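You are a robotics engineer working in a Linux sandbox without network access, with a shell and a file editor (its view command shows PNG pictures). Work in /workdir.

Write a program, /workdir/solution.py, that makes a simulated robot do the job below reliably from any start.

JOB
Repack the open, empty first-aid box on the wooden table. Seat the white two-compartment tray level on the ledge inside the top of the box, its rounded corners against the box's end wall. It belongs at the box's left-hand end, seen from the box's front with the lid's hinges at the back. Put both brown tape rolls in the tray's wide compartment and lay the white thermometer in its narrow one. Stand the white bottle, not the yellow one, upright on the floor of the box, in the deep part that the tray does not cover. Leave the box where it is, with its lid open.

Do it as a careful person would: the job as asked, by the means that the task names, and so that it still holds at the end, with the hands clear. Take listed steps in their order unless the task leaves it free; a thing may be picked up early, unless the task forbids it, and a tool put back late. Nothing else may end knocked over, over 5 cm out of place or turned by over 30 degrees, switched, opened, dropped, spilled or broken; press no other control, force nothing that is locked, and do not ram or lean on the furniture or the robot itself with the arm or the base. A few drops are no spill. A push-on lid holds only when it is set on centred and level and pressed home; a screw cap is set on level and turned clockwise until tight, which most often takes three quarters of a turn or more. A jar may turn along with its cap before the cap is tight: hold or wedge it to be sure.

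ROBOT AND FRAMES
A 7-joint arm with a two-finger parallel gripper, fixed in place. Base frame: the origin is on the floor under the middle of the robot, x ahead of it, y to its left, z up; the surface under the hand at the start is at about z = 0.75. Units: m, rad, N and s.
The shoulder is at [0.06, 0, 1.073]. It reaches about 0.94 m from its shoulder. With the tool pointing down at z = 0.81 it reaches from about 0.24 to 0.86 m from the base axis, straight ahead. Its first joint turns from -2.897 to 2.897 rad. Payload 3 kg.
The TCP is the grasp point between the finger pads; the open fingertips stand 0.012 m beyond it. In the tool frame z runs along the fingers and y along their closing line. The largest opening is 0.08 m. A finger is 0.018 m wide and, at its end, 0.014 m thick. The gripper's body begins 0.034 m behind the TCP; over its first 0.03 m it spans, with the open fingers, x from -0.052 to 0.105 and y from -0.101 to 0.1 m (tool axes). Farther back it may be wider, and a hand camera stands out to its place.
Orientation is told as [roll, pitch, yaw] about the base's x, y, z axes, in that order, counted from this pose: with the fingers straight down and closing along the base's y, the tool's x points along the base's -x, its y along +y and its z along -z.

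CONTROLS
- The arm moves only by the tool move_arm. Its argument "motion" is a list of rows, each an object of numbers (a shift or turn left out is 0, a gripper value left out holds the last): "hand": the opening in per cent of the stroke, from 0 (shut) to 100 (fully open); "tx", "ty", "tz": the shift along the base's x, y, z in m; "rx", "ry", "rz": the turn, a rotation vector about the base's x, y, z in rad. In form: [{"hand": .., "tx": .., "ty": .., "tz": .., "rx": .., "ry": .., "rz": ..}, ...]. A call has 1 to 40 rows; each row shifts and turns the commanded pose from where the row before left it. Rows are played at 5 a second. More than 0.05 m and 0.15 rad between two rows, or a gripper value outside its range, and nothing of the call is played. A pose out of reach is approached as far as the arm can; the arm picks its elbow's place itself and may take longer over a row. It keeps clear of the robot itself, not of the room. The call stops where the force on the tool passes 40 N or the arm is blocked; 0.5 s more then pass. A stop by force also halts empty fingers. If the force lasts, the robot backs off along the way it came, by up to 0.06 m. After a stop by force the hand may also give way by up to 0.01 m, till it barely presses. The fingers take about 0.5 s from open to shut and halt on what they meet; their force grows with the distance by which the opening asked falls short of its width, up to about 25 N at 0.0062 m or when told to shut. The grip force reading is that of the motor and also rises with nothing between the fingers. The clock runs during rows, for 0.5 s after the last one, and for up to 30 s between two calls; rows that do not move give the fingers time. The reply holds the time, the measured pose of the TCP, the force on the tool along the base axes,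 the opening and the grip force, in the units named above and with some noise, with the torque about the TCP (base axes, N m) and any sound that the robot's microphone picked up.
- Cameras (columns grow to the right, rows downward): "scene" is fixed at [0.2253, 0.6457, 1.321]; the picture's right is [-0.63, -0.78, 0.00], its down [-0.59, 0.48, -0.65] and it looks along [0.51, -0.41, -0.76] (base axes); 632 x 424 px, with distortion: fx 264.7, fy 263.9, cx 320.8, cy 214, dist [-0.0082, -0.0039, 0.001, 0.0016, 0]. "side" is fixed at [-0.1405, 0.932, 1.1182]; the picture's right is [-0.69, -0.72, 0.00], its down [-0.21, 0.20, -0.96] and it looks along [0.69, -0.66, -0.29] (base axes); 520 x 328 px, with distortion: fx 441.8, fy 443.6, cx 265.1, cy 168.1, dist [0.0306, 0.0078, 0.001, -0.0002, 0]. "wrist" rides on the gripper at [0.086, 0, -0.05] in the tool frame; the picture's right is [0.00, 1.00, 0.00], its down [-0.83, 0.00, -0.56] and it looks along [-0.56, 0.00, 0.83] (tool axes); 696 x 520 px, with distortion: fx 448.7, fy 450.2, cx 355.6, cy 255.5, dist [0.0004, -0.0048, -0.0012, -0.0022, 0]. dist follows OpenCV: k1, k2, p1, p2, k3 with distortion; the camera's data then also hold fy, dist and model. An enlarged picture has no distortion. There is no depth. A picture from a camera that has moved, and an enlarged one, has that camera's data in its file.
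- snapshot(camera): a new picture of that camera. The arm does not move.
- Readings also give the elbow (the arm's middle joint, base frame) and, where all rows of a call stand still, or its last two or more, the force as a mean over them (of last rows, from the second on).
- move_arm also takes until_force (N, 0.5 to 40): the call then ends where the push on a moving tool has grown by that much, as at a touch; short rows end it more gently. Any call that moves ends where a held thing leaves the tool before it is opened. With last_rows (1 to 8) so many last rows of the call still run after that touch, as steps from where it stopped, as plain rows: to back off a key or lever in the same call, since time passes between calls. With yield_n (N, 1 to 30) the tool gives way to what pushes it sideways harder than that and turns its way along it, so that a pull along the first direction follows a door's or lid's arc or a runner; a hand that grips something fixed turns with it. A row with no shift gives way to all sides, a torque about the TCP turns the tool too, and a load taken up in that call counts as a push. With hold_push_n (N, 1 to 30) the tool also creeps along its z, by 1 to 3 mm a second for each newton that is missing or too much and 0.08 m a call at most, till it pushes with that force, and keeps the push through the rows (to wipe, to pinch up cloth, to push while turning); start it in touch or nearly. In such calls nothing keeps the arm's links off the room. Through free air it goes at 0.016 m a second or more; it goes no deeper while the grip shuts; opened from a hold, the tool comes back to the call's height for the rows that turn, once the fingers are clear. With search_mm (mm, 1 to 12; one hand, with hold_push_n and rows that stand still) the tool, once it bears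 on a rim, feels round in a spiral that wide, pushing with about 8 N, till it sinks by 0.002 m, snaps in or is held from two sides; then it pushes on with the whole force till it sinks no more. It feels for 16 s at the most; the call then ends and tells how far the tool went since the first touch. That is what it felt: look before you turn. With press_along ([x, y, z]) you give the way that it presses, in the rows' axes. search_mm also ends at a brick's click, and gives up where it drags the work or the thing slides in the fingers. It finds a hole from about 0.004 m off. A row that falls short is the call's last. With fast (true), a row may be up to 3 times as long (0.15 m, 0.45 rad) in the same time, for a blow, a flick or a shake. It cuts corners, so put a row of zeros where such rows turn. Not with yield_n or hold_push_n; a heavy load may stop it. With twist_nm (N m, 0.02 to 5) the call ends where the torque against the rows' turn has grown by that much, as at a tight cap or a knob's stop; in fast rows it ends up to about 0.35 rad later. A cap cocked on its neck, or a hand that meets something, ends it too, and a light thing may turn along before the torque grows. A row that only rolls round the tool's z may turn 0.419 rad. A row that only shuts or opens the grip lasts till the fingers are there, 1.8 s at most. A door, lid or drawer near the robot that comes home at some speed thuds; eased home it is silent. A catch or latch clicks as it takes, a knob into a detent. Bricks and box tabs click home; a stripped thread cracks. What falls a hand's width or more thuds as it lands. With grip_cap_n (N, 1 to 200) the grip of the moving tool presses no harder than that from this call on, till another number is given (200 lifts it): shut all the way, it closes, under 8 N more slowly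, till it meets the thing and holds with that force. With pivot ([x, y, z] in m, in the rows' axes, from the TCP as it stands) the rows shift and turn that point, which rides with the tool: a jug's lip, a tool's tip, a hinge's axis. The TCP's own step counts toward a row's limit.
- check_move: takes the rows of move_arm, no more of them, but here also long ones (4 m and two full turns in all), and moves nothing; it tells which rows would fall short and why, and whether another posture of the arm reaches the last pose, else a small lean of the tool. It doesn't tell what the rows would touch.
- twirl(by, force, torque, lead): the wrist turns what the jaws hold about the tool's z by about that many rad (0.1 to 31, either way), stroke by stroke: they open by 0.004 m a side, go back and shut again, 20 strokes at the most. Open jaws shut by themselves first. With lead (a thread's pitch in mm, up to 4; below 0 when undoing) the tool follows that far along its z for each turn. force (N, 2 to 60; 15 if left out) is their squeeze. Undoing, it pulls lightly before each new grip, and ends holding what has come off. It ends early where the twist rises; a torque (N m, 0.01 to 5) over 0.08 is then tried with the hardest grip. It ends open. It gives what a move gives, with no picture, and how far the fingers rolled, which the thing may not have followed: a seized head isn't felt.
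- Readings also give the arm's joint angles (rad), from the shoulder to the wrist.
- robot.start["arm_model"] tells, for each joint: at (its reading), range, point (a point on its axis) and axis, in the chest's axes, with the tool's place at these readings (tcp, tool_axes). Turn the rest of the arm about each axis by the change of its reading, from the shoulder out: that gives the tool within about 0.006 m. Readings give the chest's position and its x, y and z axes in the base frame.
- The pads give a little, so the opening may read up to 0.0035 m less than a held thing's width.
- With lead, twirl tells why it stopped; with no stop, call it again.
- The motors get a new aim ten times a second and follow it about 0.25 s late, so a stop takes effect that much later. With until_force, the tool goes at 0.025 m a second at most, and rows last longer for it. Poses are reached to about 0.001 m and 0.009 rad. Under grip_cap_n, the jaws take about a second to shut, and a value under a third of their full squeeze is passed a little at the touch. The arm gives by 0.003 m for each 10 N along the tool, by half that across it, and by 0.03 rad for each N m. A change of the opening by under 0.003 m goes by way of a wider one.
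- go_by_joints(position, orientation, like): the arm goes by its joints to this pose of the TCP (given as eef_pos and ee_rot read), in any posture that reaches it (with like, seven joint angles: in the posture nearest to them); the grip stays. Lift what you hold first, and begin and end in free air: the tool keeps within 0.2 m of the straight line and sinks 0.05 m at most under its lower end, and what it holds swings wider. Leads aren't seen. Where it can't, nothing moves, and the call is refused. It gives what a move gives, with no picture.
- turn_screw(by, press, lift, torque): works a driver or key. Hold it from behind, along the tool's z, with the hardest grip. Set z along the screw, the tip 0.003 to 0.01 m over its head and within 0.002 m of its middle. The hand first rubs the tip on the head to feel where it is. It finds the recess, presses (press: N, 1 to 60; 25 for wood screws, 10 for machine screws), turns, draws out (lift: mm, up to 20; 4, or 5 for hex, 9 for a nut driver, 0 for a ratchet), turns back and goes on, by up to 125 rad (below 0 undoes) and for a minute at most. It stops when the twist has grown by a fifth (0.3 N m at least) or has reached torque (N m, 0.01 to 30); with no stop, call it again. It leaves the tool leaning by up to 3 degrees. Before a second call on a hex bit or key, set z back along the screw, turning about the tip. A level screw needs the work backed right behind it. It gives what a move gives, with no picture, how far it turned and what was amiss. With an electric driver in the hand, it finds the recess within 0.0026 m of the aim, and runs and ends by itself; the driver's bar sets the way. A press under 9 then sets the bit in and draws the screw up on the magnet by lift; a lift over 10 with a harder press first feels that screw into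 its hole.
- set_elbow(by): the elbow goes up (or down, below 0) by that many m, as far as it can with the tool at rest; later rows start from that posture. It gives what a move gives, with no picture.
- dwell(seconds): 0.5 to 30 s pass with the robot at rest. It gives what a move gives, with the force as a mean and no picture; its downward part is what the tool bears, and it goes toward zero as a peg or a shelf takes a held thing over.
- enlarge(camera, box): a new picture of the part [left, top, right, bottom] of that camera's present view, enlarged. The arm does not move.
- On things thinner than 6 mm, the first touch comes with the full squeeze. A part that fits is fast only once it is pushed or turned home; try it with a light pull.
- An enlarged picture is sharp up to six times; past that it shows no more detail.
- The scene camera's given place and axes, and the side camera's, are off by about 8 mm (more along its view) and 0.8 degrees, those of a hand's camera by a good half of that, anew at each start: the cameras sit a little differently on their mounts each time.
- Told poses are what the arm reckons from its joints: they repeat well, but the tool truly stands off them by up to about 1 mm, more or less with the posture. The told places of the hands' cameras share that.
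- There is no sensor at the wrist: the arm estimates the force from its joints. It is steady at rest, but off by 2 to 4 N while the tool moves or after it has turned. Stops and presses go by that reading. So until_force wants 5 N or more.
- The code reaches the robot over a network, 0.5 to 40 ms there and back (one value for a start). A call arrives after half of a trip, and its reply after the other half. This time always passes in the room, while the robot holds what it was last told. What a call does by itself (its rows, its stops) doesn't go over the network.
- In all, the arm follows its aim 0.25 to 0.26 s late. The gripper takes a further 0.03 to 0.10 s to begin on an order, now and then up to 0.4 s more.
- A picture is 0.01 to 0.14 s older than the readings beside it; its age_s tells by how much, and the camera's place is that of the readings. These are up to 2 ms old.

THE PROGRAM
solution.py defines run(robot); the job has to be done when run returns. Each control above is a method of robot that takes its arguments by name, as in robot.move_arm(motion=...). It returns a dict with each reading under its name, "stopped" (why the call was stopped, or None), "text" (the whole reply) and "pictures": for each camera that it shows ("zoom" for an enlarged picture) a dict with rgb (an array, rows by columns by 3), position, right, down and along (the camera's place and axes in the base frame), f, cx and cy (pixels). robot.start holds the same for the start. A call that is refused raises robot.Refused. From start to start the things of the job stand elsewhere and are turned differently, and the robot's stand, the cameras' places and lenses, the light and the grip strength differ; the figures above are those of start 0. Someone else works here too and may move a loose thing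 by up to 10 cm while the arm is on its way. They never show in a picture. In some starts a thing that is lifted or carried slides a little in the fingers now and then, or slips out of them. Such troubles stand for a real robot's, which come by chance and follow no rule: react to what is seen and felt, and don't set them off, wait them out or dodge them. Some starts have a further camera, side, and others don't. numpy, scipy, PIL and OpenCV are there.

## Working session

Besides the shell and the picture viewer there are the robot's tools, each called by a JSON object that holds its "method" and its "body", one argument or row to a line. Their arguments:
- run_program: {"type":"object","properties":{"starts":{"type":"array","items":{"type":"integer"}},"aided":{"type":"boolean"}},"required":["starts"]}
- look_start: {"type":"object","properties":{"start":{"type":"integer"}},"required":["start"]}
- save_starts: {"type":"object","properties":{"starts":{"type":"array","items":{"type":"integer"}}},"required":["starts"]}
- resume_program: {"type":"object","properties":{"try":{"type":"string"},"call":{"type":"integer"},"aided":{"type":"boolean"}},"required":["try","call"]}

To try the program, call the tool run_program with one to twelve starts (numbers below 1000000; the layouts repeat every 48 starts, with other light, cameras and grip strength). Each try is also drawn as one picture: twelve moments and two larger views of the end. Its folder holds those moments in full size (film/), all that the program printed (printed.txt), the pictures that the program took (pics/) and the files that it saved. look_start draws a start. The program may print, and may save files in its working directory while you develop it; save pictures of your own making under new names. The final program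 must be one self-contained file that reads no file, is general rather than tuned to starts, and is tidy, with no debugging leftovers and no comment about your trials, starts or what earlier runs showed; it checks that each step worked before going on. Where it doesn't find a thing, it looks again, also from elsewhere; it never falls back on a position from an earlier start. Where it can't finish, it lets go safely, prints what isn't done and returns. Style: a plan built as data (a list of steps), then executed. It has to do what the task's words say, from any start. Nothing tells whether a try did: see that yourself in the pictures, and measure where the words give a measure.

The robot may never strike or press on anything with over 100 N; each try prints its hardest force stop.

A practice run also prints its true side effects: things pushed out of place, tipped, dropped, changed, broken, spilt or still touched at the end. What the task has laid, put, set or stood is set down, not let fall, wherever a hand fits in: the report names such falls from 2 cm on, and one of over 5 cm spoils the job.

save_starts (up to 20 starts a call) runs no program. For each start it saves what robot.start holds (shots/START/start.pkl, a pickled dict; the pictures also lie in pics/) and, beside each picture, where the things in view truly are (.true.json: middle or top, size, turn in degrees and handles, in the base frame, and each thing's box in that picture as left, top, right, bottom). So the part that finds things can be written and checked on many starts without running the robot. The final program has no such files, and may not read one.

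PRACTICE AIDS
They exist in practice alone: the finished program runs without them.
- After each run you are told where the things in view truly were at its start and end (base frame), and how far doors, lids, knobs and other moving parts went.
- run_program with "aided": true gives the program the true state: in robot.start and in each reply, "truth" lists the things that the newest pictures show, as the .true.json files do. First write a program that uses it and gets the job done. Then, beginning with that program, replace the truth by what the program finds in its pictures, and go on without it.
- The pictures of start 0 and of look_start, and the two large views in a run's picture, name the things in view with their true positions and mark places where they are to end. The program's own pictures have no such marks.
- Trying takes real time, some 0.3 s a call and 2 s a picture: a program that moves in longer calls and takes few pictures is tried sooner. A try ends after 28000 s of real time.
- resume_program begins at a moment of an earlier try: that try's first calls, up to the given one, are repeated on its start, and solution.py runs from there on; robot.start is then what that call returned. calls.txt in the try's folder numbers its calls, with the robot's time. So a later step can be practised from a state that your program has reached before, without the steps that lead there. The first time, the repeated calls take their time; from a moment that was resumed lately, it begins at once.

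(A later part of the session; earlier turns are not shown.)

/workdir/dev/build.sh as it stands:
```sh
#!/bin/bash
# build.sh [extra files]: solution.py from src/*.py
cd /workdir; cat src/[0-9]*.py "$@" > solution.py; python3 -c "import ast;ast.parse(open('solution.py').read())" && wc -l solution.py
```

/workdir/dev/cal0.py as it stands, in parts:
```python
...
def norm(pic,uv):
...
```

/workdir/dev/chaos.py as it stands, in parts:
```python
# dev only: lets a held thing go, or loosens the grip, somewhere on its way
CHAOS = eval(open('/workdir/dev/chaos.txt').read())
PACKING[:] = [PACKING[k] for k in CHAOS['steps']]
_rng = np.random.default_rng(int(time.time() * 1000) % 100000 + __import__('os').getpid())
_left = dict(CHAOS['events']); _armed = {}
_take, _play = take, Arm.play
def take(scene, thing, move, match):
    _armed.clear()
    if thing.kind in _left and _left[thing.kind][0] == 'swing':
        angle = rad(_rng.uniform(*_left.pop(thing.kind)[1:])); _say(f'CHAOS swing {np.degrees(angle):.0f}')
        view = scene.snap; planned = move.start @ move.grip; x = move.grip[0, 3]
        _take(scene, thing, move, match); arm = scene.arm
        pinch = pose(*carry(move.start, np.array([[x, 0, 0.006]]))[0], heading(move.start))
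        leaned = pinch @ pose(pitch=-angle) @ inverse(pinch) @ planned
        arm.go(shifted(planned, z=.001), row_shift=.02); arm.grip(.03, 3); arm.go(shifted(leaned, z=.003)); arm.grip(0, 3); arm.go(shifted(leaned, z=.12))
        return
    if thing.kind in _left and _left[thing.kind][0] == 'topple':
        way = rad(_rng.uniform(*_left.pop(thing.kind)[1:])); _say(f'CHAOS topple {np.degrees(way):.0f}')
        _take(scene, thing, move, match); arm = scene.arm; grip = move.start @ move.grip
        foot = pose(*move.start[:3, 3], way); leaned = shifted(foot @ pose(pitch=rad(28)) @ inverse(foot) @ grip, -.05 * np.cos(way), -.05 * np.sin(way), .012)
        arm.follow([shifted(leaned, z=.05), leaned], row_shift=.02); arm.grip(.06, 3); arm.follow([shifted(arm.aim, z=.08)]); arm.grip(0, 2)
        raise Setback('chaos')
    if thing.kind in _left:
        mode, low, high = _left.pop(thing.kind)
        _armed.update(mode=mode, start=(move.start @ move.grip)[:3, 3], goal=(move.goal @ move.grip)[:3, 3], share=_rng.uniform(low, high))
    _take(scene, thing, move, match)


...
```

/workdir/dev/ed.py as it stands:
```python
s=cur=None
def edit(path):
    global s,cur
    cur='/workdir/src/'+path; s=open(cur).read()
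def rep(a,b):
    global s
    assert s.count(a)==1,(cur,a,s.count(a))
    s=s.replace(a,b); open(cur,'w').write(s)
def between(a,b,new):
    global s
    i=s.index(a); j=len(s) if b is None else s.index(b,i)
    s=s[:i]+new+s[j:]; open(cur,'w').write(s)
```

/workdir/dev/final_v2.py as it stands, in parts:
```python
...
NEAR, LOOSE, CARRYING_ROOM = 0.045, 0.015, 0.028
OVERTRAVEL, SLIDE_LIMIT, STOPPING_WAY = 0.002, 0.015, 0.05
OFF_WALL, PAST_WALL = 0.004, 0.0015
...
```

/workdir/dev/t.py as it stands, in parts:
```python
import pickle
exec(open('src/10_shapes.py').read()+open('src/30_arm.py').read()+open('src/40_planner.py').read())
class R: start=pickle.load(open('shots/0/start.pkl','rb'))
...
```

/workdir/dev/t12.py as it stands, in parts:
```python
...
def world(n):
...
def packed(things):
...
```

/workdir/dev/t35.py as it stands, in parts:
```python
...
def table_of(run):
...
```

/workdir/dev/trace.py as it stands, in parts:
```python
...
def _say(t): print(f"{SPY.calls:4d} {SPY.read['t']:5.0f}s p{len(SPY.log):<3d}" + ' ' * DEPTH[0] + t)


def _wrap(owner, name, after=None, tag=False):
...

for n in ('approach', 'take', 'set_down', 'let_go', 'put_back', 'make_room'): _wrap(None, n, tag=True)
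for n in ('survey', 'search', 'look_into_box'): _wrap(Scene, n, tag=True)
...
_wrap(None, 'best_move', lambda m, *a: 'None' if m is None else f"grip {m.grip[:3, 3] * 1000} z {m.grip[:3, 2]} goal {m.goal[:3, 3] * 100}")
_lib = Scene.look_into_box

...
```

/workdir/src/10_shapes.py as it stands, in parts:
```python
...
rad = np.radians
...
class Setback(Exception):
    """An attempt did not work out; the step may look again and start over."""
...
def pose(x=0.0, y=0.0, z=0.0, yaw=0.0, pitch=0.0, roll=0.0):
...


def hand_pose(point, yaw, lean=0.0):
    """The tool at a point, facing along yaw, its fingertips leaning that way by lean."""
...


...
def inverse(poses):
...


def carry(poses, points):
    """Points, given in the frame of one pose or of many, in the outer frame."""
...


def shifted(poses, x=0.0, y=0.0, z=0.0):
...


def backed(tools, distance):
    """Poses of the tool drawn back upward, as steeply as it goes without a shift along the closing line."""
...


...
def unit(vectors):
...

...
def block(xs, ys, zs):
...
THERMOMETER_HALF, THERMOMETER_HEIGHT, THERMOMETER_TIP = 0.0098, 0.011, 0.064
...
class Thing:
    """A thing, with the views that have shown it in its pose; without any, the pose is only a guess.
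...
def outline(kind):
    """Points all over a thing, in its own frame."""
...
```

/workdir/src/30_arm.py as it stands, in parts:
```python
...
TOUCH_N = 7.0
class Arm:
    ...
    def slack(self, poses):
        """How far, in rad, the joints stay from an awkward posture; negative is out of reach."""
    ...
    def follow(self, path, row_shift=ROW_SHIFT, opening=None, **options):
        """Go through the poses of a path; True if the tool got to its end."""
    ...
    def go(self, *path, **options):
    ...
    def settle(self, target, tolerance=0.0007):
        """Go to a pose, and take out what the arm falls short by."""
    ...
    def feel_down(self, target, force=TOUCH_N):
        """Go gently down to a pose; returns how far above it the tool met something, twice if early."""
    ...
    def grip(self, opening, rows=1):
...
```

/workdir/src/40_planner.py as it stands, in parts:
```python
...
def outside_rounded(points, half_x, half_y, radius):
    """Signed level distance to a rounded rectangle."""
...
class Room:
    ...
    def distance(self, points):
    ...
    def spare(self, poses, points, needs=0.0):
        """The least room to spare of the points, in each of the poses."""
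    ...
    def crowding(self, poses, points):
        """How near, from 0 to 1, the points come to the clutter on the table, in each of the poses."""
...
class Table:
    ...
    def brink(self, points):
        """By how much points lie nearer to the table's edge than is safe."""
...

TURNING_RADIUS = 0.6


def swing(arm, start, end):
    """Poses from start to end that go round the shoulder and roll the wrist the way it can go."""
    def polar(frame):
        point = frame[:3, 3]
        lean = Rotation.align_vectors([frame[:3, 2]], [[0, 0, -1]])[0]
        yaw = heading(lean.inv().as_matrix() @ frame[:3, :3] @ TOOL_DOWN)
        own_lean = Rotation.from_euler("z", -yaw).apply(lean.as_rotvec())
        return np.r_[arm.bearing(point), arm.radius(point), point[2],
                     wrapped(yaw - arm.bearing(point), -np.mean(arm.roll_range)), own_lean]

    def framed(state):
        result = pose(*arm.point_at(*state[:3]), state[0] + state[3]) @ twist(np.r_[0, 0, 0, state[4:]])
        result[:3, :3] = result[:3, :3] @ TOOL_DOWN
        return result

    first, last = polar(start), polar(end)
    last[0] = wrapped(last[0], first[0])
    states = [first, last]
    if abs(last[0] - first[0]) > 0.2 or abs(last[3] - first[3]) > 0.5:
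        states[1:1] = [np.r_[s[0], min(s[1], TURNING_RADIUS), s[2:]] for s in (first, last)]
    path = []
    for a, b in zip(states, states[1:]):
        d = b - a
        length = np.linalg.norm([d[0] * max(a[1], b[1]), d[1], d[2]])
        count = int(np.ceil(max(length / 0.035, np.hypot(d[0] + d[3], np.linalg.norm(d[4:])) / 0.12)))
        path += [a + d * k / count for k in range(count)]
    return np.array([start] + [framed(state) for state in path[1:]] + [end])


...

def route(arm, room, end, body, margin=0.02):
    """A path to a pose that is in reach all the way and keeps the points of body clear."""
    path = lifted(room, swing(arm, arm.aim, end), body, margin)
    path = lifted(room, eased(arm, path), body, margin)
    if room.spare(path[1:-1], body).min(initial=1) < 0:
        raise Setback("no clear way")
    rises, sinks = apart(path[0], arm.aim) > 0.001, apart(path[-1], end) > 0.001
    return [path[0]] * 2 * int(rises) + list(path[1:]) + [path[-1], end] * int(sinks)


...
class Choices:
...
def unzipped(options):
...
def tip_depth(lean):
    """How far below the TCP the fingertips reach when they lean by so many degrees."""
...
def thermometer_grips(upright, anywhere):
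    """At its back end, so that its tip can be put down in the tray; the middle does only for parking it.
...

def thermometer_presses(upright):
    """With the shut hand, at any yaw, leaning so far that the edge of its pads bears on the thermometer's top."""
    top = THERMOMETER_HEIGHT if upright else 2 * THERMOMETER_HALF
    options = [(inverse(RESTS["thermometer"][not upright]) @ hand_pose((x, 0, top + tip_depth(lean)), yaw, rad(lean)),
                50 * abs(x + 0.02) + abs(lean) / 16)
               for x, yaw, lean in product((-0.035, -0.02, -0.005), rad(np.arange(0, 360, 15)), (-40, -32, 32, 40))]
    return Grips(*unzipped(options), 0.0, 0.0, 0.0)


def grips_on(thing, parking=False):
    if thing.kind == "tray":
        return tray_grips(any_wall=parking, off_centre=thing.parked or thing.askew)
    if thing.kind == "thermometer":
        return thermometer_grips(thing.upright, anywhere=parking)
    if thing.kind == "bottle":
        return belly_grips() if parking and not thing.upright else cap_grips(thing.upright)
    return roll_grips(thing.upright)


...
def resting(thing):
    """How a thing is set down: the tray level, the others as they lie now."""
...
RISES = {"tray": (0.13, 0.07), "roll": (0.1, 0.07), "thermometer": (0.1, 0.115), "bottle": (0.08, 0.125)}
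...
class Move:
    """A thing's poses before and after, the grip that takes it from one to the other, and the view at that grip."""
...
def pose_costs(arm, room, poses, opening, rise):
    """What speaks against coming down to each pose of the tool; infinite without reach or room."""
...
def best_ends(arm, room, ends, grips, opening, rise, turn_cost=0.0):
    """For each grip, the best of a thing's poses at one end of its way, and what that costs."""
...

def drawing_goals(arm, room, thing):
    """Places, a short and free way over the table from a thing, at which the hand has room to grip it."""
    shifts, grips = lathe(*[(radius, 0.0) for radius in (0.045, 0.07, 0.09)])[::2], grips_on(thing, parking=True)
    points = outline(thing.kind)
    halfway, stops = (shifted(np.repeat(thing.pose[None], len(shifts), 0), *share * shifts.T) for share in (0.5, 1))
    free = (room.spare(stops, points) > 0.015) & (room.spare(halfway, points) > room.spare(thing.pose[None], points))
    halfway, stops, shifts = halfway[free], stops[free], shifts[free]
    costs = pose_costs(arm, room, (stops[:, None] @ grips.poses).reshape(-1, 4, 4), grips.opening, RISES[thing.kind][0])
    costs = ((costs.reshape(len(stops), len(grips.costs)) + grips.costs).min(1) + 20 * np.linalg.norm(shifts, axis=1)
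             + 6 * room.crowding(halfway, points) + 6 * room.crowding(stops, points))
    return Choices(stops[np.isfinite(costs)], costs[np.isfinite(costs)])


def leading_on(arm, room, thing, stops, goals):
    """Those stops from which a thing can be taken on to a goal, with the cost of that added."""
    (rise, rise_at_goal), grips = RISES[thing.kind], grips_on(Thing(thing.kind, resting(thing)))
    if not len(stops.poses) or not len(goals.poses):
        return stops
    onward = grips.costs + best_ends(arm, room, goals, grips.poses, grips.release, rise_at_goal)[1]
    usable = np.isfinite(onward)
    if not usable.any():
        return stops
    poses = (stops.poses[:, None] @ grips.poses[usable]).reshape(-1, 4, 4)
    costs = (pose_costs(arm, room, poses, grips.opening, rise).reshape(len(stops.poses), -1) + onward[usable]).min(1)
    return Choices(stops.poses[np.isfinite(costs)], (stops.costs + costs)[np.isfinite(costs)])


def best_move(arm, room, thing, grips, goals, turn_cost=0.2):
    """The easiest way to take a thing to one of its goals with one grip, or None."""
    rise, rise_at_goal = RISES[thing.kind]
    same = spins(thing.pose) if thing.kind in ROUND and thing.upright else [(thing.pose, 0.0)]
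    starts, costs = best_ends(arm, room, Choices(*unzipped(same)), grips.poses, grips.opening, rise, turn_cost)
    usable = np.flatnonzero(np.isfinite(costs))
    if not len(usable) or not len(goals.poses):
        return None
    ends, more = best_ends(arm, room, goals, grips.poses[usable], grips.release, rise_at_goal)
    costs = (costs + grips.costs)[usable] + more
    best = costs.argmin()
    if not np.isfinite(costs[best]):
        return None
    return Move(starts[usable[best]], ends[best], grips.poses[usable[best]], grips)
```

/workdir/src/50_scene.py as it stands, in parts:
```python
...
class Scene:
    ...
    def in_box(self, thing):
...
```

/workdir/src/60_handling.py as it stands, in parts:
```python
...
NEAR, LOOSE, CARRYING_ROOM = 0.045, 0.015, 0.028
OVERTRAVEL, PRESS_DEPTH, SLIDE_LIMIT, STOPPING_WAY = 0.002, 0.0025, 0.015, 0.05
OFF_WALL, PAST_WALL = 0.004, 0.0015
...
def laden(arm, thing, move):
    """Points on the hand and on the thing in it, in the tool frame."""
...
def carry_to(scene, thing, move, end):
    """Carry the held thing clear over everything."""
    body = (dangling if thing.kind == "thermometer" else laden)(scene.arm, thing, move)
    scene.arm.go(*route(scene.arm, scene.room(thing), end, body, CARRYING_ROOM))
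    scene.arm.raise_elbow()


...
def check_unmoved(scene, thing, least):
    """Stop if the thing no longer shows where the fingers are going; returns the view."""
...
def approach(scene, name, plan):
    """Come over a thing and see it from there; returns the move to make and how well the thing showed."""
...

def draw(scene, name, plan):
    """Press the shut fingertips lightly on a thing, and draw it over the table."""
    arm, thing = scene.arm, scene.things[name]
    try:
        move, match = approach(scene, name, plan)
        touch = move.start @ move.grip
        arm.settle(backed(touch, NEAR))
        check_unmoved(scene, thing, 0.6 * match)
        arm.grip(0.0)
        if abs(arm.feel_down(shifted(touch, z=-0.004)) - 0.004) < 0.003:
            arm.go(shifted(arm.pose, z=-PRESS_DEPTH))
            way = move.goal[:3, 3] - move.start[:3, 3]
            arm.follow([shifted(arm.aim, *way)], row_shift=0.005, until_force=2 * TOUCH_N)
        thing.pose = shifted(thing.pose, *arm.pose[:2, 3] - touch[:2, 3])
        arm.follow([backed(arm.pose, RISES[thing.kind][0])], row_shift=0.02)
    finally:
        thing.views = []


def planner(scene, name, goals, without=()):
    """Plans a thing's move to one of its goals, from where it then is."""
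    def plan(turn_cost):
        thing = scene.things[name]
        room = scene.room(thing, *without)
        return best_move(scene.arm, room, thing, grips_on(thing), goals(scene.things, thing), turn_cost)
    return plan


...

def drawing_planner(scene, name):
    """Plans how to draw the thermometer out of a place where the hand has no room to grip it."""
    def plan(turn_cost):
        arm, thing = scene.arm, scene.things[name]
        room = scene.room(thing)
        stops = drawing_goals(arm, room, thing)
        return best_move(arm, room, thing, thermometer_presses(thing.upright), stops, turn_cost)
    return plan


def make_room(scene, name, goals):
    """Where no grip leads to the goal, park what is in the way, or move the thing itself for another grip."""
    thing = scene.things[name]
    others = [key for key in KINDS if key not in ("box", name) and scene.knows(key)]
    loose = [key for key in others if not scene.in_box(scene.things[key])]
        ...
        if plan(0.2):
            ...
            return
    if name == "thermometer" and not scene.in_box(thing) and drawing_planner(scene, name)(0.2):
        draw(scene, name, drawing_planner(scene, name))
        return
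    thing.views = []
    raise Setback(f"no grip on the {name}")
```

```bash
cd /workdir/dev && python3 - <<'PYEOF'
import ed
ed.edit('40_planner.py')
ed.between('def thermometer_presses(upright):','def grips_on(','')
ed.between('def drawing_goals(arm, room, thing):','def leading_on(','')
ed.rep('''    return Move(starts[usable[best]], ends[best], grips.poses[usable[best]], grips)
''','''    return Move(starts[usable[best]], ends[best], grips.poses[usable[best]], grips)


# ---------------------------------------------------------------------------------------------
# Nudging the thermometer out of a place where the hand has no room to grip it
# ---------------------------------------------------------------------------------------------

# Points on its rim, with the inward direction there; its centre of friction and radius of gyration.
NUDGES = [(x, side * y, -side * 90) for x, y in ((-0.052, 0.0098), (-0.02, 0.0098), (0.01, 0.008), (0.042, 0.003))
          for side in (-1, 1)] + [(-THERMOMETER_TIP, 0.0, 0), (THERMOMETER_TIP, 0.0, 180)]
FRICTION_X, GYRATION, NUDGE_GAP = -0.018, 0.03, 0.004


def pokers(point, inward):
    """Poses of the shut hand, at any yaw and lean, with the fingertips just outside a point of the rim."""
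    poses, costs = unzipped([(hand_pose((0, 0, 0.002 + tip_depth(lean)), rad(yaw), rad(lean)), abs(lean) / 16)
                             for yaw, lean in product(range(0, 360, 15), range(-27, 28, 9))])
    tips = carry(poses, block((-0.009, 0.009), (-0.014, 0.014), (0.0, 0.012)))
    return Choices(shifted(poses, *(point - np.outer((tips @ inward).max(1) + NUDGE_GAP, inward)).T), costs)


def nudged(start, point, way):
    """The pose in which the thermometer ends when a point of it is pushed a way; it turns as it slides."""
    for step in [way / 8] * 8:
        contact, centre = carry(start, np.array([point, (FRICTION_X, 0, 0)]))
        turn = np.cross(contact - centre, step)[2] / (GYRATION ** 2 + np.sum((contact - centre) ** 2))
        start = pose(*contact + step, turn) @ pose(*-contact) @ start
    return start


def best_nudge(arm, room, thing, turn_cost):
    """The push that brings the thermometer nearest to being gripped, as a move of the hand's place on it; or None."""
    rest, rise, grips = resting(thing), RISES[thing.kind][0], grips_on(thing, parking=True)
    level = thing.pose @ inverse(rest)
    clearance = room.distance(carry(level, np.array([(FRICTION_X, 0, 0.0)])))[0]
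    options = []
    for x, y, angle in NUDGES:
        point = np.array([x, y, 0.0])
        hands = pokers(point, pose(yaw=rad(angle))[:3, 0])
        costs = hands.costs + pose_costs(arm, room, level @ hands.poses, 0.0, rise)
        costs += turn_cost * np.linalg.norm((level @ hands.poses - arm.aim)[:, :3, :3], axis=(1, 2))
        hands, costs = level @ hands.poses[np.isfinite(costs)], costs[np.isfinite(costs)]
        for slant, length in product((-30, 0, 30), (0.035, 0.06)) if len(hands) else ():
            way = length * (level @ pose(yaw=rad(angle + slant)))[:3, 0]
            end = nudged(level, point, way) @ rest
            centre = carry(end @ inverse(rest), np.array([(FRICTION_X, 0, 0.0)]))
            gripping = (pose_costs(arm, room, end @ grips.poses, grips.opening, rise) + grips.costs).min()
            gain = room.distance(centre)[0] - clearance
            totals = (costs + pose_costs(arm, room, shifted(hands, *way), 0.0, rise) + min(gripping, 20) - 200 * gain
                      + 30 * room.table.brink(centre)[0] + 6 * room.crowding(end[None], outline(thing.kind))[0])
            if np.isfinite(totals.min()) and (gain > 0.002 or np.isfinite(gripping)):
                hand = inverse(thing.pose) @ hands[totals.argmin()]
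                options.append((totals.min(), Move(thing.pose, shifted(thing.pose, *way), hand, grips)))
    return min(options, key=lambda option: option[0], default=(0, None))[1]
''')
ed.edit('60_handling.py')
ed.rep('''OVERTRAVEL, PRESS_DEPTH, SLIDE_LIMIT, STOPPING_WAY = 0.002, 0.0025, 0.015, 0.05''','''OVERTRAVEL, SLIDE_LIMIT, STOPPING_WAY = 0.002, 0.015, 0.05''')
ed.between('def draw(scene, name, plan):','def planner(','''def nudge(scene, name, plan):
    """Come down beside a thing with the fingers shut, and push it gently over the table."""
    arm, thing = scene.arm, scene.things[name]
    try:
        move, match = approach(scene, name, plan)
        arm.settle(backed(move.start @ move.grip, NEAR))
        check_unmoved(scene, thing, 0.6 * match)
        arm.grip(0.0)
        if arm.feel_down(move.start @ move.grip) < 0.003:
            arm.follow([move.goal @ move.grip], row_shift=0.005, until_force=TOUCH_N)
            arm.follow([shifted(arm.pose, *NUDGE_GAP * unit(move.start[:3, 3] - move.goal[:3, 3]))])
            thing.pose = move.goal
        arm.follow([backed(arm.pose, RISES[thing.kind][0])], row_shift=0.02)
    finally:
        thing.views = []


''')
ed.between('def drawing_planner(scene, name):','def make_room(','')
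ed.rep('''    if name == "thermometer" and not scene.in_box(thing) and drawing_planner(scene, name)(0.2):
        draw(scene, name, drawing_planner(scene, name))
        return
''','''    plan = partial(best_nudge, scene.arm, scene.room(thing), thing)
    if name == "thermometer" and not scene.in_box(thing) and plan(0.2):
        nudge(scene, name, plan)
        return
''')
PYEOF
cd /workdir; awk 'length>120{print FILENAME": "FNR}' src/*.py
cat > dev/t41.py <<'PYEOF'
from lib import *
from t12 import world, packed
from t35 import table_of
import multiprocessing as mp, types
arm,things=world(22); packed(things); T=table_of('033_start22')[0]
_nudged=nudged; ENDS={}
def nudged(start,point,way):
    r=_nudged(start,point,way); ENDS[(way*1e5).round().tobytes(),tuple(point)]=r; return r
best_nudge.__globals__['nudged']=nudged
def job(a):
    x,y=a; box=things['box']; out=[]
    room=Room([things[k] for k in('box','tray','first roll','second roll')],T)
    for yaw in range(0,360,45):
        th=Thing('thermometer',box.pose@pose(x,y,0,rad(yaw+5)),[1])
        if outside_rounded(carry(inverse(box.pose),th.points),.112,.071,.025).min()<0: continue
        G=thermometer_grips(True,True)
        for n in range(7):
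            if np.isfinite(best_ends(arm,room,Choices(th.pose[None],np.zeros(1)),G.poses,G.opening,.1)[1]).any(): out.append(str(n)); break
            m=best_nudge(arm,room,th,.2)
            if not m: out.append('-' if n==0 else 'x'); break
            way=m.goal[:3,3]-m.start[:3,3]; p=min(NUDGES,key=lambda q:np.hypot(q[0]-m.grip[0,3],q[1]-m.grip[1,3]))
            th.pose=_nudged(th.pose,np.array([p[0],p[1],0]),way)
        else: out.append('L')
    return ''.join(out)
if __name__=='__main__':
    xs=np.arange(-.18,.181,.06); ys=np.array([-.16,-.145,-.13,-.115,-.095,-.05])
    with mp.Pool(2) as p: r=np.array(p.map(job,[(x,y) for y in ys for x in xs])).reshape(len(ys),-1)
    print('x',xs*100)
    for y,row in zip(ys,r): print('%5.1f'%(y*100),' '.join('%8s'%v for v in row))
PYEOF
cd dev; time python3 t41.py
```

```text
x [-18. -12.  -6.   0.   6.  12.  18.]
-16.0 00000000 00001001 10001001 10001101 10001101 10000100 00000000
-14.5 00010000 00011001 10011111 -0012111 2000x111 10000110 00000100
-13.0 00010000 00011111   101111   -01x1x   -00xx1 10000111 00000100
-11.5 00010010   001112     ---x      -x-      -0x   110002 01000100
 -9.5 00011010   102112       --       --       --    12003 01000110
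 -5.0 00111011        -                                   - 01000110
real	2m43.001s
user	5m19.958s
sys	0m0.253s
```

```bash
cd /workdir/dev && python3 - <<'PYEOF'
import ed
ed.edit('40_planner.py')
ed.rep('''TURNING_RADIUS = 0.6
''','''TURNING_RADIUS, LADEN_TURNING_RADIUS = 0.6, 0.5
''')
ed.rep('def swing(arm, start, end):','def swing(arm, start, end, turning_radius):')
ed.rep('min(s[1], TURNING_RADIUS), s[2:]]','min(s[1], turning_radius), s[2:]]')
ed.rep('def route(arm, room, end, body, margin=0.02):','def route(arm, room, end, body, margin=0.02, turning_radius=TURNING_RADIUS):')
ed.rep('swing(arm, arm.aim, end), body','swing(arm, arm.aim, end, turning_radius), body')
ed.edit('60_handling.py')
ed.rep('''    """Carry the held thing clear over everything."""''','''    """Carry the held thing clear over everything, and over the open table rather than along the box."""''')
ed.rep('end, body, CARRYING_ROOM))','end, body, CARRYING_ROOM, LADEN_TURNING_RADIUS))')
s=open('chaos.py').read()
s=s.replace("    if thing.kind in _left and _left[thing.kind][0] == 'topple':","""    if thing.kind in _left and _left[thing.kind][0] == 'near':
        x0, x1, y0, y1 = _left.pop(thing.kind)[1:]; _take(scene, thing, move, match); arm = scene.arm; room = scene.room(thing)
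        for _ in range(500):
            goal = scene.things['box'].pose @ pose(_rng.uniform(x0, x1), _rng.uniform(y0, y1), 0.04, rad(_rng.choice([0, 180]) + _rng.uniform(-45, 45)))
            while room.spare((goal @ move.grip)[None], laden(arm, thing, move))[0] < .008 and goal[2, 3] < .85: goal = shifted(goal, z=.005)
            if goal[2, 3] < .85 and arm.slack(goal @ move.grip) > .05: break
        _say(f'CHAOS near {(inverse(scene.things["box"].pose) @ goal)[:3, 3] * 100}')
        carry_to(scene, thing, move, shifted(goal @ move.grip, z=.1)); arm.go(goal @ move.grip); arm.rest(); arm.grip(.04, 3); arm.grip(0, 2)
        raise Setback('chaos')
    if thing.kind in _left and _left[thing.kind][0] == 'topple':""")
open('chaos.py','w').write(s)
open('chaos.txt','w').write("dict(steps=[0,3], events={'thermometer': ('near', -.14, .1, -.16, -.125)})")
s=open('trace.py').read()
s=s.replace("'put_back', 'make_room')","'put_back', 'make_room', 'nudge')").replace("_lib = Scene","_wrap(None, 'best_nudge', lambda m, a, r, t, *x: f'at {(inverse(r.things[[k.kind for k in r.things].index(\"box\")].pose) @ t.pose)[:2, 3] * 100} ' + ('None' if m is None else f'hand {m.grip[:3, 3] * 1000} z {m.grip[:3, 2]} way {(inverse(m.start) @ m.goal)[:2, 3] * 1000}'))\n_lib = Scene")
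open('trace.py','w').write(s)
PYEOF
cd /workdir; awk 'length>120{print FILENAME": "FNR}' src/*.py; dev/build.sh dev/trace.py dev/chaos.py
```

```text
2025 solution.py
```

```bash
cd /workdir && ls && ls dev && wc -l solution.py src/*.py && cat dev/chaos.txt && cat dev/chaos.py
```

```text
dev
pics
runs
shots
solution.py
src
start0
view
__pycache__
aided.py
base.py
boxviews.pkl
build.sh
cal.pkl
cal0.py
captest.py
chaos.py
chaos.txt
cols.py
dragtest.py
ed.py
fallback_v1.py
final_v2.py
he.npy
lib.py
mont.py
peek.py
rect.py
res.py
shape.py
shape2.py
show.py
slides.py
slips.py
spy.py
summ.py
t.py
t1.py
t10.py
t11.py
t12.py
t13.py
t14.py
t15.py
t16.py
t16b.py
t17.py
t18.py
t19.py
t2.py
t20.py
t21.py
t22.py
t23.py
t24.py
t25.py
t26.py
t27.py
t28.py
t29.py
t3.py
t30.py
t31.py
t32.py
t33.py
t34.py
t35.py
t36.py
t37.py
t38.py
t39.py
t4.py
t40.py
t41.py
t42.py
t5.py
t6.py
t7.py
t8.py
t9.py
trace.py
x.npy
x2.npy
  2025 solution.py
   236 src/10_shapes.py
   133 src/30_arm.py
   475 src/40_planner.py
   420 src/45_vision.py
   222 src/50_scene.py
   231 src/60_handling.py
   167 src/70_plan.py
  3909 total
dict(steps=[0,3], events={'thermometer': ('near', -.14, .1, -.16, -.125)})

# dev only: lets a held thing go, or loosens the grip, somewhere on its way
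CHAOS = eval(open('/workdir/dev/chaos.txt').read())
PACKING[:] = [PACKING[k] for k in CHAOS['steps']]
_rng = np.random.default_rng(int(time.time() * 1000) % 100000 + __import__('os').getpid())
_left = dict(CHAOS['events']); _armed = {}
_take, _play = take, Arm.play


def take(scene, thing, move, match):
    _armed.clear()
    if thing.kind in _left and _left[thing.kind][0] == 'swing':
        angle = rad(_rng.uniform(*_left.pop(thing.kind)[1:])); _say(f'CHAOS swing {np.degrees(angle):.0f}')
        view = scene.snap; planned = move.start @ move.grip; x = move.grip[0, 3]
        _take(scene, thing, move, match); arm = scene.arm
        pinch = pose(*carry(move.start, np.array([[x, 0, 0.006]]))[0], heading(move.start))
        leaned = pinch @ pose(pitch=-angle) @ inverse(pinch) @ planned
        arm.go(shifted(planned, z=.001), row_shift=.02); arm.grip(.03, 3); arm.go(shifted(leaned, z=.003)); arm.grip(0, 3); arm.go(shifted(leaned, z=.12))
        return
    if thing.kind in _left and _left[thing.kind][0] == 'near':
        x0, x1, y0, y1 = _left.pop(thing.kind)[1:]; _take(scene, thing, move, match); arm = scene.arm; room = scene.room(thing)
        for _ in range(500):
            goal = scene.things['box'].pose @ pose(_rng.uniform(x0, x1), _rng.uniform(y0, y1), 0.04, rad(_rng.choice([0, 180]) + _rng.uniform(-45, 45)))
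            while room.spare((goal @ move.grip)[None], laden(arm, thing, move))[0] < .008 and goal[2, 3] < .85: goal = shifted(goal, z=.005)
            if goal[2, 3] < .85 and arm.slack(goal @ move.grip) > .05: break
        _say(f'CHAOS near {(inverse(scene.things["box"].pose) @ goal)[:3, 3] * 100}')
        carry_to(scene, thing, move, shifted(goal @ move.grip, z=.1)); arm.go(goal @ move.grip); arm.rest(); arm.grip(.04, 3); arm.grip(0, 2)
        raise Setback('chaos')
    if thing.kind in _left and _left[thing.kind][0] == 'topple':
        way = rad(_rng.uniform(*_left.pop(thing.kind)[1:])); _say(f'CHAOS topple {np.degrees(way):.0f}')
        _take(scene, thing, move, match); arm = scene.arm; grip = move.start @ move.grip
        foot = pose(*move.start[:3, 3], way); leaned = shifted(foot @ pose(pitch=rad(28)) @ inverse(foot) @ grip, -.05 * np.cos(way), -.05 * np.sin(way), .012)
        arm.follow([shifted(leaned, z=.05), leaned], row_shift=.02); arm.grip(.06, 3); arm.follow([shifted(arm.aim, z=.08)]); arm.grip(0, 2)
        raise Setback('chaos')
    if thing.kind in _left:
        mode, low, high = _left.pop(thing.kind)
        _armed.update(mode=mode, start=(move.start @ move.grip)[:3, 3], goal=(move.goal @ move.grip)[:3, 3], share=_rng.uniform(low, high))
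    _take(scene, thing, move, match)


def _chaos_play(arm, rows, **options):
    if _armed and arm.opening == 0:
        places = np.array(arm.reading['eef_pos']) + np.cumsum([[r.get(k, 0) for k in ('tx', 'ty', 'tz')] for r in rows], 0)
        whole = np.linalg.norm((_armed['goal'] - _armed['start'])[:2])
        due = (places[:, 2] > _armed['start'][2] + 0.06) & (np.linalg.norm((places - _armed['goal'])[:, :2], axis=1) <= whole * (1 - _armed['share']) + 0.006)
        if due.any():
            k, mode = int(due.argmax()) + 1, _armed['mode']; _armed.clear()
            _say(f'CHAOS {mode} at {places[k - 1] * 100}')
            if mode == 'drop':
                tail = [dict(r) for r in rows[k:k + 2]] or [{}]
                tail[0]['hand'] = (arm.width + 0.004) / STROKE * 100
                _play(arm, (rows[:k] + tail)[-40:] if k < 38 else tail); _play(arm, [{'hand': 0}] * 2); arm.aim = arm.pose
                arm.reading['stopped'] = 'the held thing left the tool'
                return False
            if not _play(arm, rows[:k]): return False
            _play(arm, [{'hand': 0}] * 3, grip_cap_n=CHAOS.get('cap', 1)); _play(arm, [{'hand': 0}] * 2, grip_cap_n=200)
            return _play(arm, rows[k:], **options) if rows[k:] else True
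    return _play(arm, rows, **options)


Arm.play = _chaos_play
```

```bash
cd /workdir && cat src/60_handling.py src/70_plan.py
```

```text
# ---------------------------------------------------------------------------------------------
# Taking things up and setting them down
# ---------------------------------------------------------------------------------------------

NEAR, LOOSE, CARRYING_ROOM = 0.045, 0.015, 0.028
OVERTRAVEL, SLIDE_LIMIT, STOPPING_WAY = 0.002, 0.015, 0.05
OFF_WALL, PAST_WALL = 0.004, 0.0015


def holds(arm, grips):
    return max(grips.width - 0.004, 0.0008) < arm.width < grips.width + 0.003


def laden(arm, thing, move):
    """Points on the hand and on the thing in it, in the tool frame."""
    return np.vstack([hand_points(arm.width)[0], carry(inverse(move.grip), outline(thing.kind))])


def dangling(arm, thermometer, move):
    """The same points for the thermometer, and those through which its tip may swing down."""
    tip = carry(inverse(move.grip), np.array([[THERMOMETER_TIP - CARRYING_ROOM / 2, 0, 0]]))[0]
    swung = [(np.sign(tip[0]) * np.cos(angle), 0, np.sin(angle)) for angle in rad(np.arange(20, 111, 15))]
    return np.vstack([laden(arm, thermometer, move), np.linalg.norm(tip) * np.array(swung)])


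def carry_to(scene, thing, move, end):
    """Carry the held thing clear over everything, and over the open table rather than along the box."""
    body = (dangling if thing.kind == "thermometer" else laden)(scene.arm, thing, move)
    scene.arm.go(*route(scene.arm, scene.room(thing), end, body, CARRYING_ROOM, LADEN_TURNING_RADIUS))
    scene.arm.raise_elbow()


def lift(scene, thing, move):
    """Rise with a thing, out from under the box's rim; with the thermometer, slanting away from the table's edge."""
    arm, room, rise = scene.arm, scene.room(thing), RISES[thing.kind][0] - LOOSE
    aside = way_out(room, shifted(move.start @ move.grip, z=LOOSE), laden(arm, thing, move))
    move.start = shifted(move.start, *aside)
    loose, inward = shifted(move.start @ move.grip, z=LOOSE), np.zeros(3)
    if thing.kind == "thermometer":
        inward = way_inward(arm, room, thing, loose, dangling(arm, thing, move), rise)
    arm.go(*[loose] * int(2 * aside.any() + inward.any()), shifted(loose, *inward[:2], rise), row_shift=0.02)


def check_unmoved(scene, thing, least):
    """Stop if the thing no longer shows where the fingers are going; returns the view."""
    view = scene.snap()
    seen = scene.refit(thing, view, 0.005)
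    in_view = len(Edges(view, thing).points) > 50
    if in_view and (scene.match(seen, view) < least or apart(seen.pose, thing.pose) > 0.007):
        raise Setback(f"the {thing.kind} has moved")
    return view


def check_unswung(scene, thermometer, move):
    """Stop if the thermometer's blue parts show that it has turned or slid between the pads."""
    near = move.view.covered(thermometer.parts, 25)
    before, now = (gaussian_filter1d((view.shows("blue") * near).sum(1), 30) for view in (move.view, scene.snap()))
    if np.minimum(before, now).sum() + 100 < 0.68 * (np.maximum(before, now).sum() + 100):
        raise Setback("the thermometer has shifted in the fingers")


def approach(scene, name, plan):
    """Come over a thing and see it from there; returns the move to make and how well the thing showed."""
    arm, thing = scene.arm, scene.things[name]
    move = plan(0.2)
    for _ in range(4):
        if move is None:
            break
        scene.travel(backed(move.start @ move.grip, RISES[thing.kind][0]))
        view = scene.snap()
        if not scene.sight(name, view, thing):
            break
        scene.map_table([view])
        move = plan(2.0)
        hover = None if move is None else backed(move.start @ move.grip, RISES[thing.kind][0])
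        if move and apart(hover, arm.aim) < 0.015 and np.linalg.norm(turn_between(hover, arm.aim)) < 0.2:
            return move, scene.match(thing, view)
    raise Setback(f"the {name} is not where it was")


def take(scene, thing, move, match):
    arm, grip = scene.arm, move.start @ move.grip
    arm.settle(backed(grip, NEAR))
    check_unmoved(scene, thing, 0.6 * match)
    arm.grip(move.grips.opening)
    if arm.feel_down(grip) > 0.003:
        raise Setback(f"the fingers met something at the {thing.kind}")
    move.view = check_unmoved(scene, thing, 0.5 * match)
    arm.grip(0.0, rows=2)
    if not holds(arm, move.grips):
        raise Setback(f"the fingers missed the {thing.kind}")
    lift(scene, thing, move)


def set_down(scene, thing, move, goal):
    """Carry the held thing to a pose and lower it till it rests; the tray then slides to the box's end wall."""
    arm, end = scene.arm, goal @ move.grip
    seating = thing.kind == "tray" and scene.in_box(Thing("tray", goal))
    aside = goal[:2, 0] * seating
    carry_to(scene, thing, move, shifted(end, *OFF_WALL * aside, RISES[thing.kind][1]))
    if thing.kind == "thermometer":
        check_unswung(scene, thing, move)
    arm.settle(shifted(end, *OFF_WALL * aside, NEAR))
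    if not holds(arm, move.grips):
        raise Setback(f"the {thing.kind} slipped out")
    left = arm.feel_down(shifted(end, *OFF_WALL * aside, -OVERTRAVEL))
    if left > SLIDE_LIMIT:
        arm.follow([shifted(arm.pose, z=NEAR)])
        raise Setback(f"the {thing.kind} met something on its way down")
    if seating:
        arm.go(shifted(end, *OFF_WALL * aside, left), shifted(end, *-PAST_WALL * aside, left), row_shift=0.003)
        arm.feel_down(shifted(end, *-PAST_WALL * aside, -OVERTRAVEL))
    thing.pose, thing.askew, thing.fallen = goal, False, False
    if thing.kind == "thermometer" and scene.in_box(thing):
        thing.pose = pose(*goal[:2, 3], TABLE_Z + BOX_LEDGE + TRAY_FLOOR, heading(goal))


def lay_back(scene, thermometer, move):
    """Return the thermometer in an arc about its tip, which lays it flat however far it hangs from the pads."""
    arm, grip, room = scene.arm, move.start @ move.grip, scene.room(thermometer)
    length, body = THERMOMETER_TIP - move.grip[0, 3], laden(arm, thermometer, move)
    arc = np.array([shifted(grip, *length * (1 - np.cos(angle)) * move.start[:2, 0], length * np.sin(angle))
                    for angle in rad(np.arange(0, 81, 10))])
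    free = (arm.slack(shifted(arc, z=0.03)) > 0) & (room.spare(arc, body) > 0)
    arc = arc[:1 + np.cumprod(free[1:]).sum()][::-1]
    carry_to(scene, thermometer, move, shifted(arc[0], z=0.03))
    arm.follow(arc, row_shift=0.01, until_force=2 * TOUCH_N)


def let_go(scene, thing, move):
    """Open the fingers no wider than there is room for, and rise clear."""
    arm = scene.arm
    arm.grip(max(move.grips.release, min(arm.width + 0.006, STROKE)), rows=3)
    arm.follow([shifted(arm.aim, z=np.clip(ABOVE_LID - arm.aim[2, 3], 0, RISES[thing.kind][1]))], row_shift=0.02)


def transfer(scene, name, plan):
    """Take a thing to a goal. If that fails with the thing in hand, it is put back."""
    arm, thing = scene.arm, scene.things[name]
    move = None
    try:
        move, match = approach(scene, name, plan)
        scene.box_checked = False
        take(scene, thing, move, match)
        set_down(scene, thing, move, move.goal)
    except Exception:
        if move is not None and arm.opening == 0:
            put_back(scene, thing, move)
        raise
    finally:
        thing.views = []
        if move is not None:
            let_go(scene, thing, move)


def put_back(scene, thing, move):
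    arm = scene.arm
    try:
        if holds(arm, move.grips):
            if thing.kind == "thermometer":
                lay_back(scene, thing, move)
            else:
                set_down(scene, thing, move, move.start)
            return
    except Setback:
        if holds(arm, move.grips):
            arm.feel_down(shifted(arm.pose, z=(move.start @ move.grip)[2, 3] - arm.pose[2, 3]))
    held = arm.pose @ inverse(move.grip)
    back = move.start[:2, 3] - held[:2, 3]
    thing.pose = pose(*held[:2, 3] + unit(back) * min(np.linalg.norm(back), STOPPING_WAY), TABLE_Z, heading(held))
    thing.askew, thing.fallen = False, True


def nudge(scene, name, plan):
    """Come down beside a thing with the fingers shut, and push it gently over the table."""
    arm, thing = scene.arm, scene.things[name]
    try:
        move, match = approach(scene, name, plan)
        arm.settle(backed(move.start @ move.grip, NEAR))
        check_unmoved(scene, thing, 0.6 * match)
        arm.grip(0.0)
        if arm.feel_down(move.start @ move.grip) < 0.003:
            arm.follow([move.goal @ move.grip], row_shift=0.005, until_force=TOUCH_N)
            arm.follow([shifted(arm.pose, *NUDGE_GAP * unit(move.start[:3, 3] - move.goal[:3, 3]))])
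            thing.pose = move.goal
        arm.follow([backed(arm.pose, RISES[thing.kind][0])], row_shift=0.02)
    finally:
        thing.views = []


def planner(scene, name, goals, without=()):
    """Plans a thing's move to one of its goals, from where it then is."""
    def plan(turn_cost):
        thing = scene.things[name]
        room = scene.room(thing, *without)
        return best_move(scene.arm, room, thing, grips_on(thing), goals(scene.things, thing), turn_cost)
    return plan


def parking_planner(scene, name, goals=None):
    """Plans a thing's move to a bare place on the table: one that leads on to its goals, or else one out of the way."""
    arm, thing = scene.arm, scene.things[name]
    room = scene.room(thing)
    stops = parking_goals(arm, room, thing, 0.11 if goals is None else 0.05)
    if goals is not None:
        stops = leading_on(arm, room, thing, stops, goals(scene.things, thing))
    return lambda turn_cost: best_move(arm, room, thing, grips_on(thing, parking=True), stops, turn_cost)


def make_room(scene, name, goals):
    """Where no grip leads to the goal, park what is in the way, or move the thing itself for another grip."""
    thing = scene.things[name]
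    others = [key for key in KINDS if key not in ("box", name) and scene.knows(key)]
    loose = [key for key in others if not scene.in_box(scene.things[key])]
    near = [key for key in loose if np.linalg.norm(scene.things[key].middle - thing.middle) < 0.2]
    in_way = [key for key in near if planner(scene, name, goals, [scene.things[key]])(0.2)]
    for key in [name] * (name == "thermometer") + in_way + [name] + near:
        plan = parking_planner(scene, key, goals if key == name else None)
        if plan(0.2):
            transfer(scene, key, plan)
            scene.things[key].parked = True
            scene.search(key)
            return
    plan = partial(best_nudge, scene.arm, scene.room(thing), thing)
    if name == "thermometer" and not scene.in_box(thing) and plan(0.2):
        nudge(scene, name, plan)
        return
    thing.views = []
    raise Setback(f"no grip on the {name}")


# ---------------------------------------------------------------------------------------------
# Steps
# ---------------------------------------------------------------------------------------------

def find_tray(scene):
    """The tray also serves to calibrate the camera, at first from high up."""
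    scene.survey()
    for _, tray in scene.candidates("tray"):
        tray.views = [view for view in scene.overview if len(Edges(view, tray).points) > 40]
        if scene.calibrate(tray, [(-90, 0.4), (90, 0.4)], 0.018):
            scene.things["tray"] = tray
            scene.overview += tray.views[-2:]
            return
        scene.lens.error = np.eye(4)
    raise Setback("the tray does not show")


def calibrate_closely(scene):
    if not scene.knows("tray"):
        scene.search("tray")
    tray = scene.things["tray"]
    if not scene.calibrate(tray, [(175, 0.26), (85, 0.26), (0, 0.22)], 0.008):
        tray.views = []
        raise Setback("the views of the tray disagree")
    scene.calibrated = True
    scene.overview += tray.views[-3:]


def take_stock(scene):
    """Find the small things, note the yellow bottle as an obstacle, and map the rest of the table."""
    for name in KINDS:
        try:
            if not scene.knows(name):
                scene.search(name)
        except Setback as why:
            print(f"Setback: {why}.")
    view = max(scene.overview, key=lambda view: (view.shows("yellow") * view.free).sum(), default=None)
    if view is not None and (view.shows("yellow") * view.free).sum() > 200:
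        pixel = np.median(np.argwhere(view.shows("yellow") * view.free > 0.5), 0)[None, ::-1]
        spot = view.on_level(pixel, TABLE_Z + 0.04)[0, :2]
        scene.things["yellow bottle"] = Thing("yellow bottle", pose(*spot, TABLE_Z))
    scene.map_table(scene.overview)
    scene.overview = []


def pack(name, goals, scene):
    """One go at getting a thing to its place; each starts from what has been seen last.

    What has fallen into its place is set down there anew, unless the fingers cannot get at it."""
    missing = [key for key in ("box", "tray", name) if not scene.knows(key)]
    if missing:
        scene.search(missing[0])
    elif not scene.box_checked:
        scene.look_into_box()
    elif planner(scene, name, goals)(0.2):
        transfer(scene, name, planner(scene, name, goals))
        scene.look_into_box()
    elif scene.things[name].fallen:
        scene.things[name].fallen = False
    else:
        make_room(scene, name, goals)


def withdraw(scene):
    arm = scene.arm
    bearing = arm.bearing(arm.pose[:3, 3])
    scene.travel(hand_pose(arm.point_at(bearing, 0.42, ABOVE_LID + 0.03), bearing))


# ---------------------------------------------------------------------------------------------
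# Checks
# ---------------------------------------------------------------------------------------------

def seen_in(scene, name, holder):
    """A thing as last seen, in the frame of the box or the tray; None if either is unknown or it has just fallen."""
    if scene.knows(name) and scene.knows(holder) and not scene.things[name].fallen:
        return Thing(KINDS[name], inverse(scene.things[holder].pose) @ scene.things[name].pose)
    return None


def tray_seated(scene):
    tray = seen_in(scene, "tray", "box")
    return tray is not None and (apart(tray.pose, pose(SEAT_X, 0, BOX_LEDGE)) < 0.004 and tilt(tray.pose) < rad(3)
                                 and abs(heading(tray.pose)) < rad(4))


def in_compartment(name, left, right, scene):
    thing = seen_in(scene, name, "tray")
    if thing is None:
        return False
    low, high = thing.points.min(0), thing.points.max(0)
    return bool(left - 0.002 < low[0] and high[0] < right + 0.002 and max(-low[1], high[1]) < TRAY_HALF[1] + 0.001
                and abs(low[2] - TRAY_FLOOR) < 0.005)


def bottle_stands(scene):
    bottle = seen_in(scene, "bottle", "box")
    return bottle is not None and bool(bottle.upright and SEAT_X + TRAY_HALF[0] < bottle.middle[0] < BOX_WELL[0]
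                                       and abs(bottle.middle[1]) < BOX_WELL[1] and bottle.pose[2, 3] < 0.01)


def hand_clear(scene):
    return scene.arm.pose[2, 3] > ABOVE_LID and scene.arm.radius(scene.arm.pose[:3, 3]) < 0.45


# ---------------------------------------------------------------------------------------------
# The plan
# ---------------------------------------------------------------------------------------------

@dataclass
class Step:
    """An action is repeated till its check holds; a vital step that stays undone ends the job."""
    text: str
    action: Callable
    check: Callable
    vital: bool = False
    goes: int = 3


def packing(text, name, goals, check, vital=False):
    return Step(text, partial(pack, name, goals), check, vital, goes=40)


PREPARATION = [
    Step("find the tray", find_tray, lambda scene: "tray" in scene.things, vital=True),
    Step("find the box", lambda scene: scene.search("box"), lambda scene: scene.knows("box"), vital=True),
    Step("calibrate the camera", calibrate_closely, lambda scene: scene.calibrated, vital=True),
    Step("take stock of the table", take_stock, lambda scene: scene.table.bare.any()),
]
PACKING = [
    packing("seat the tray at the box's left end", "tray", seat_goals, tray_seated, vital=True),
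    packing("put the first roll in the wide compartment", "first roll", roll_goals,
            partial(in_compartment, "first roll", -TRAY_HALF[0], DIVIDER_X)),
    packing("put the second roll in the wide compartment", "second roll", roll_goals,
            partial(in_compartment, "second roll", -TRAY_HALF[0], DIVIDER_X)),
    packing("lay the thermometer in the narrow compartment", "thermometer", thermometer_goals,
            partial(in_compartment, "thermometer", DIVIDER_X, TRAY_HALF[0])),
    packing("stand the white bottle in the deep part of the box", "bottle", bottle_goals, bottle_stands),
]
LEAVING = Step("take the hand clear", withdraw, hand_clear)
SETBACKS_IN_A_ROW = 7


def execute(scene, step):
    setbacks = 0
    for _ in range(step.goes):
        if step.check(scene) or setbacks == SETBACKS_IN_A_ROW:
            break
        try:
            step.action(scene)
            setbacks = 0
        except (Setback, scene.arm.robot.Refused, ValueError, cv2.error) as why:
            print(f"Setback: {why}.")
            setbacks += 1
    return step.check(scene)


def run(robot):
    scene = Scene(robot)
    for step in PREPARATION + PACKING + PACKING:
        if not execute(scene, step) and step.vital:
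            break
    execute(scene, LEAVING)
    undone = [step.text for step in PACKING + [LEAVING] if not step.check(scene)]
    print("Not done: " + "; ".join(undone) + "." if undone else "The box is packed.")
```

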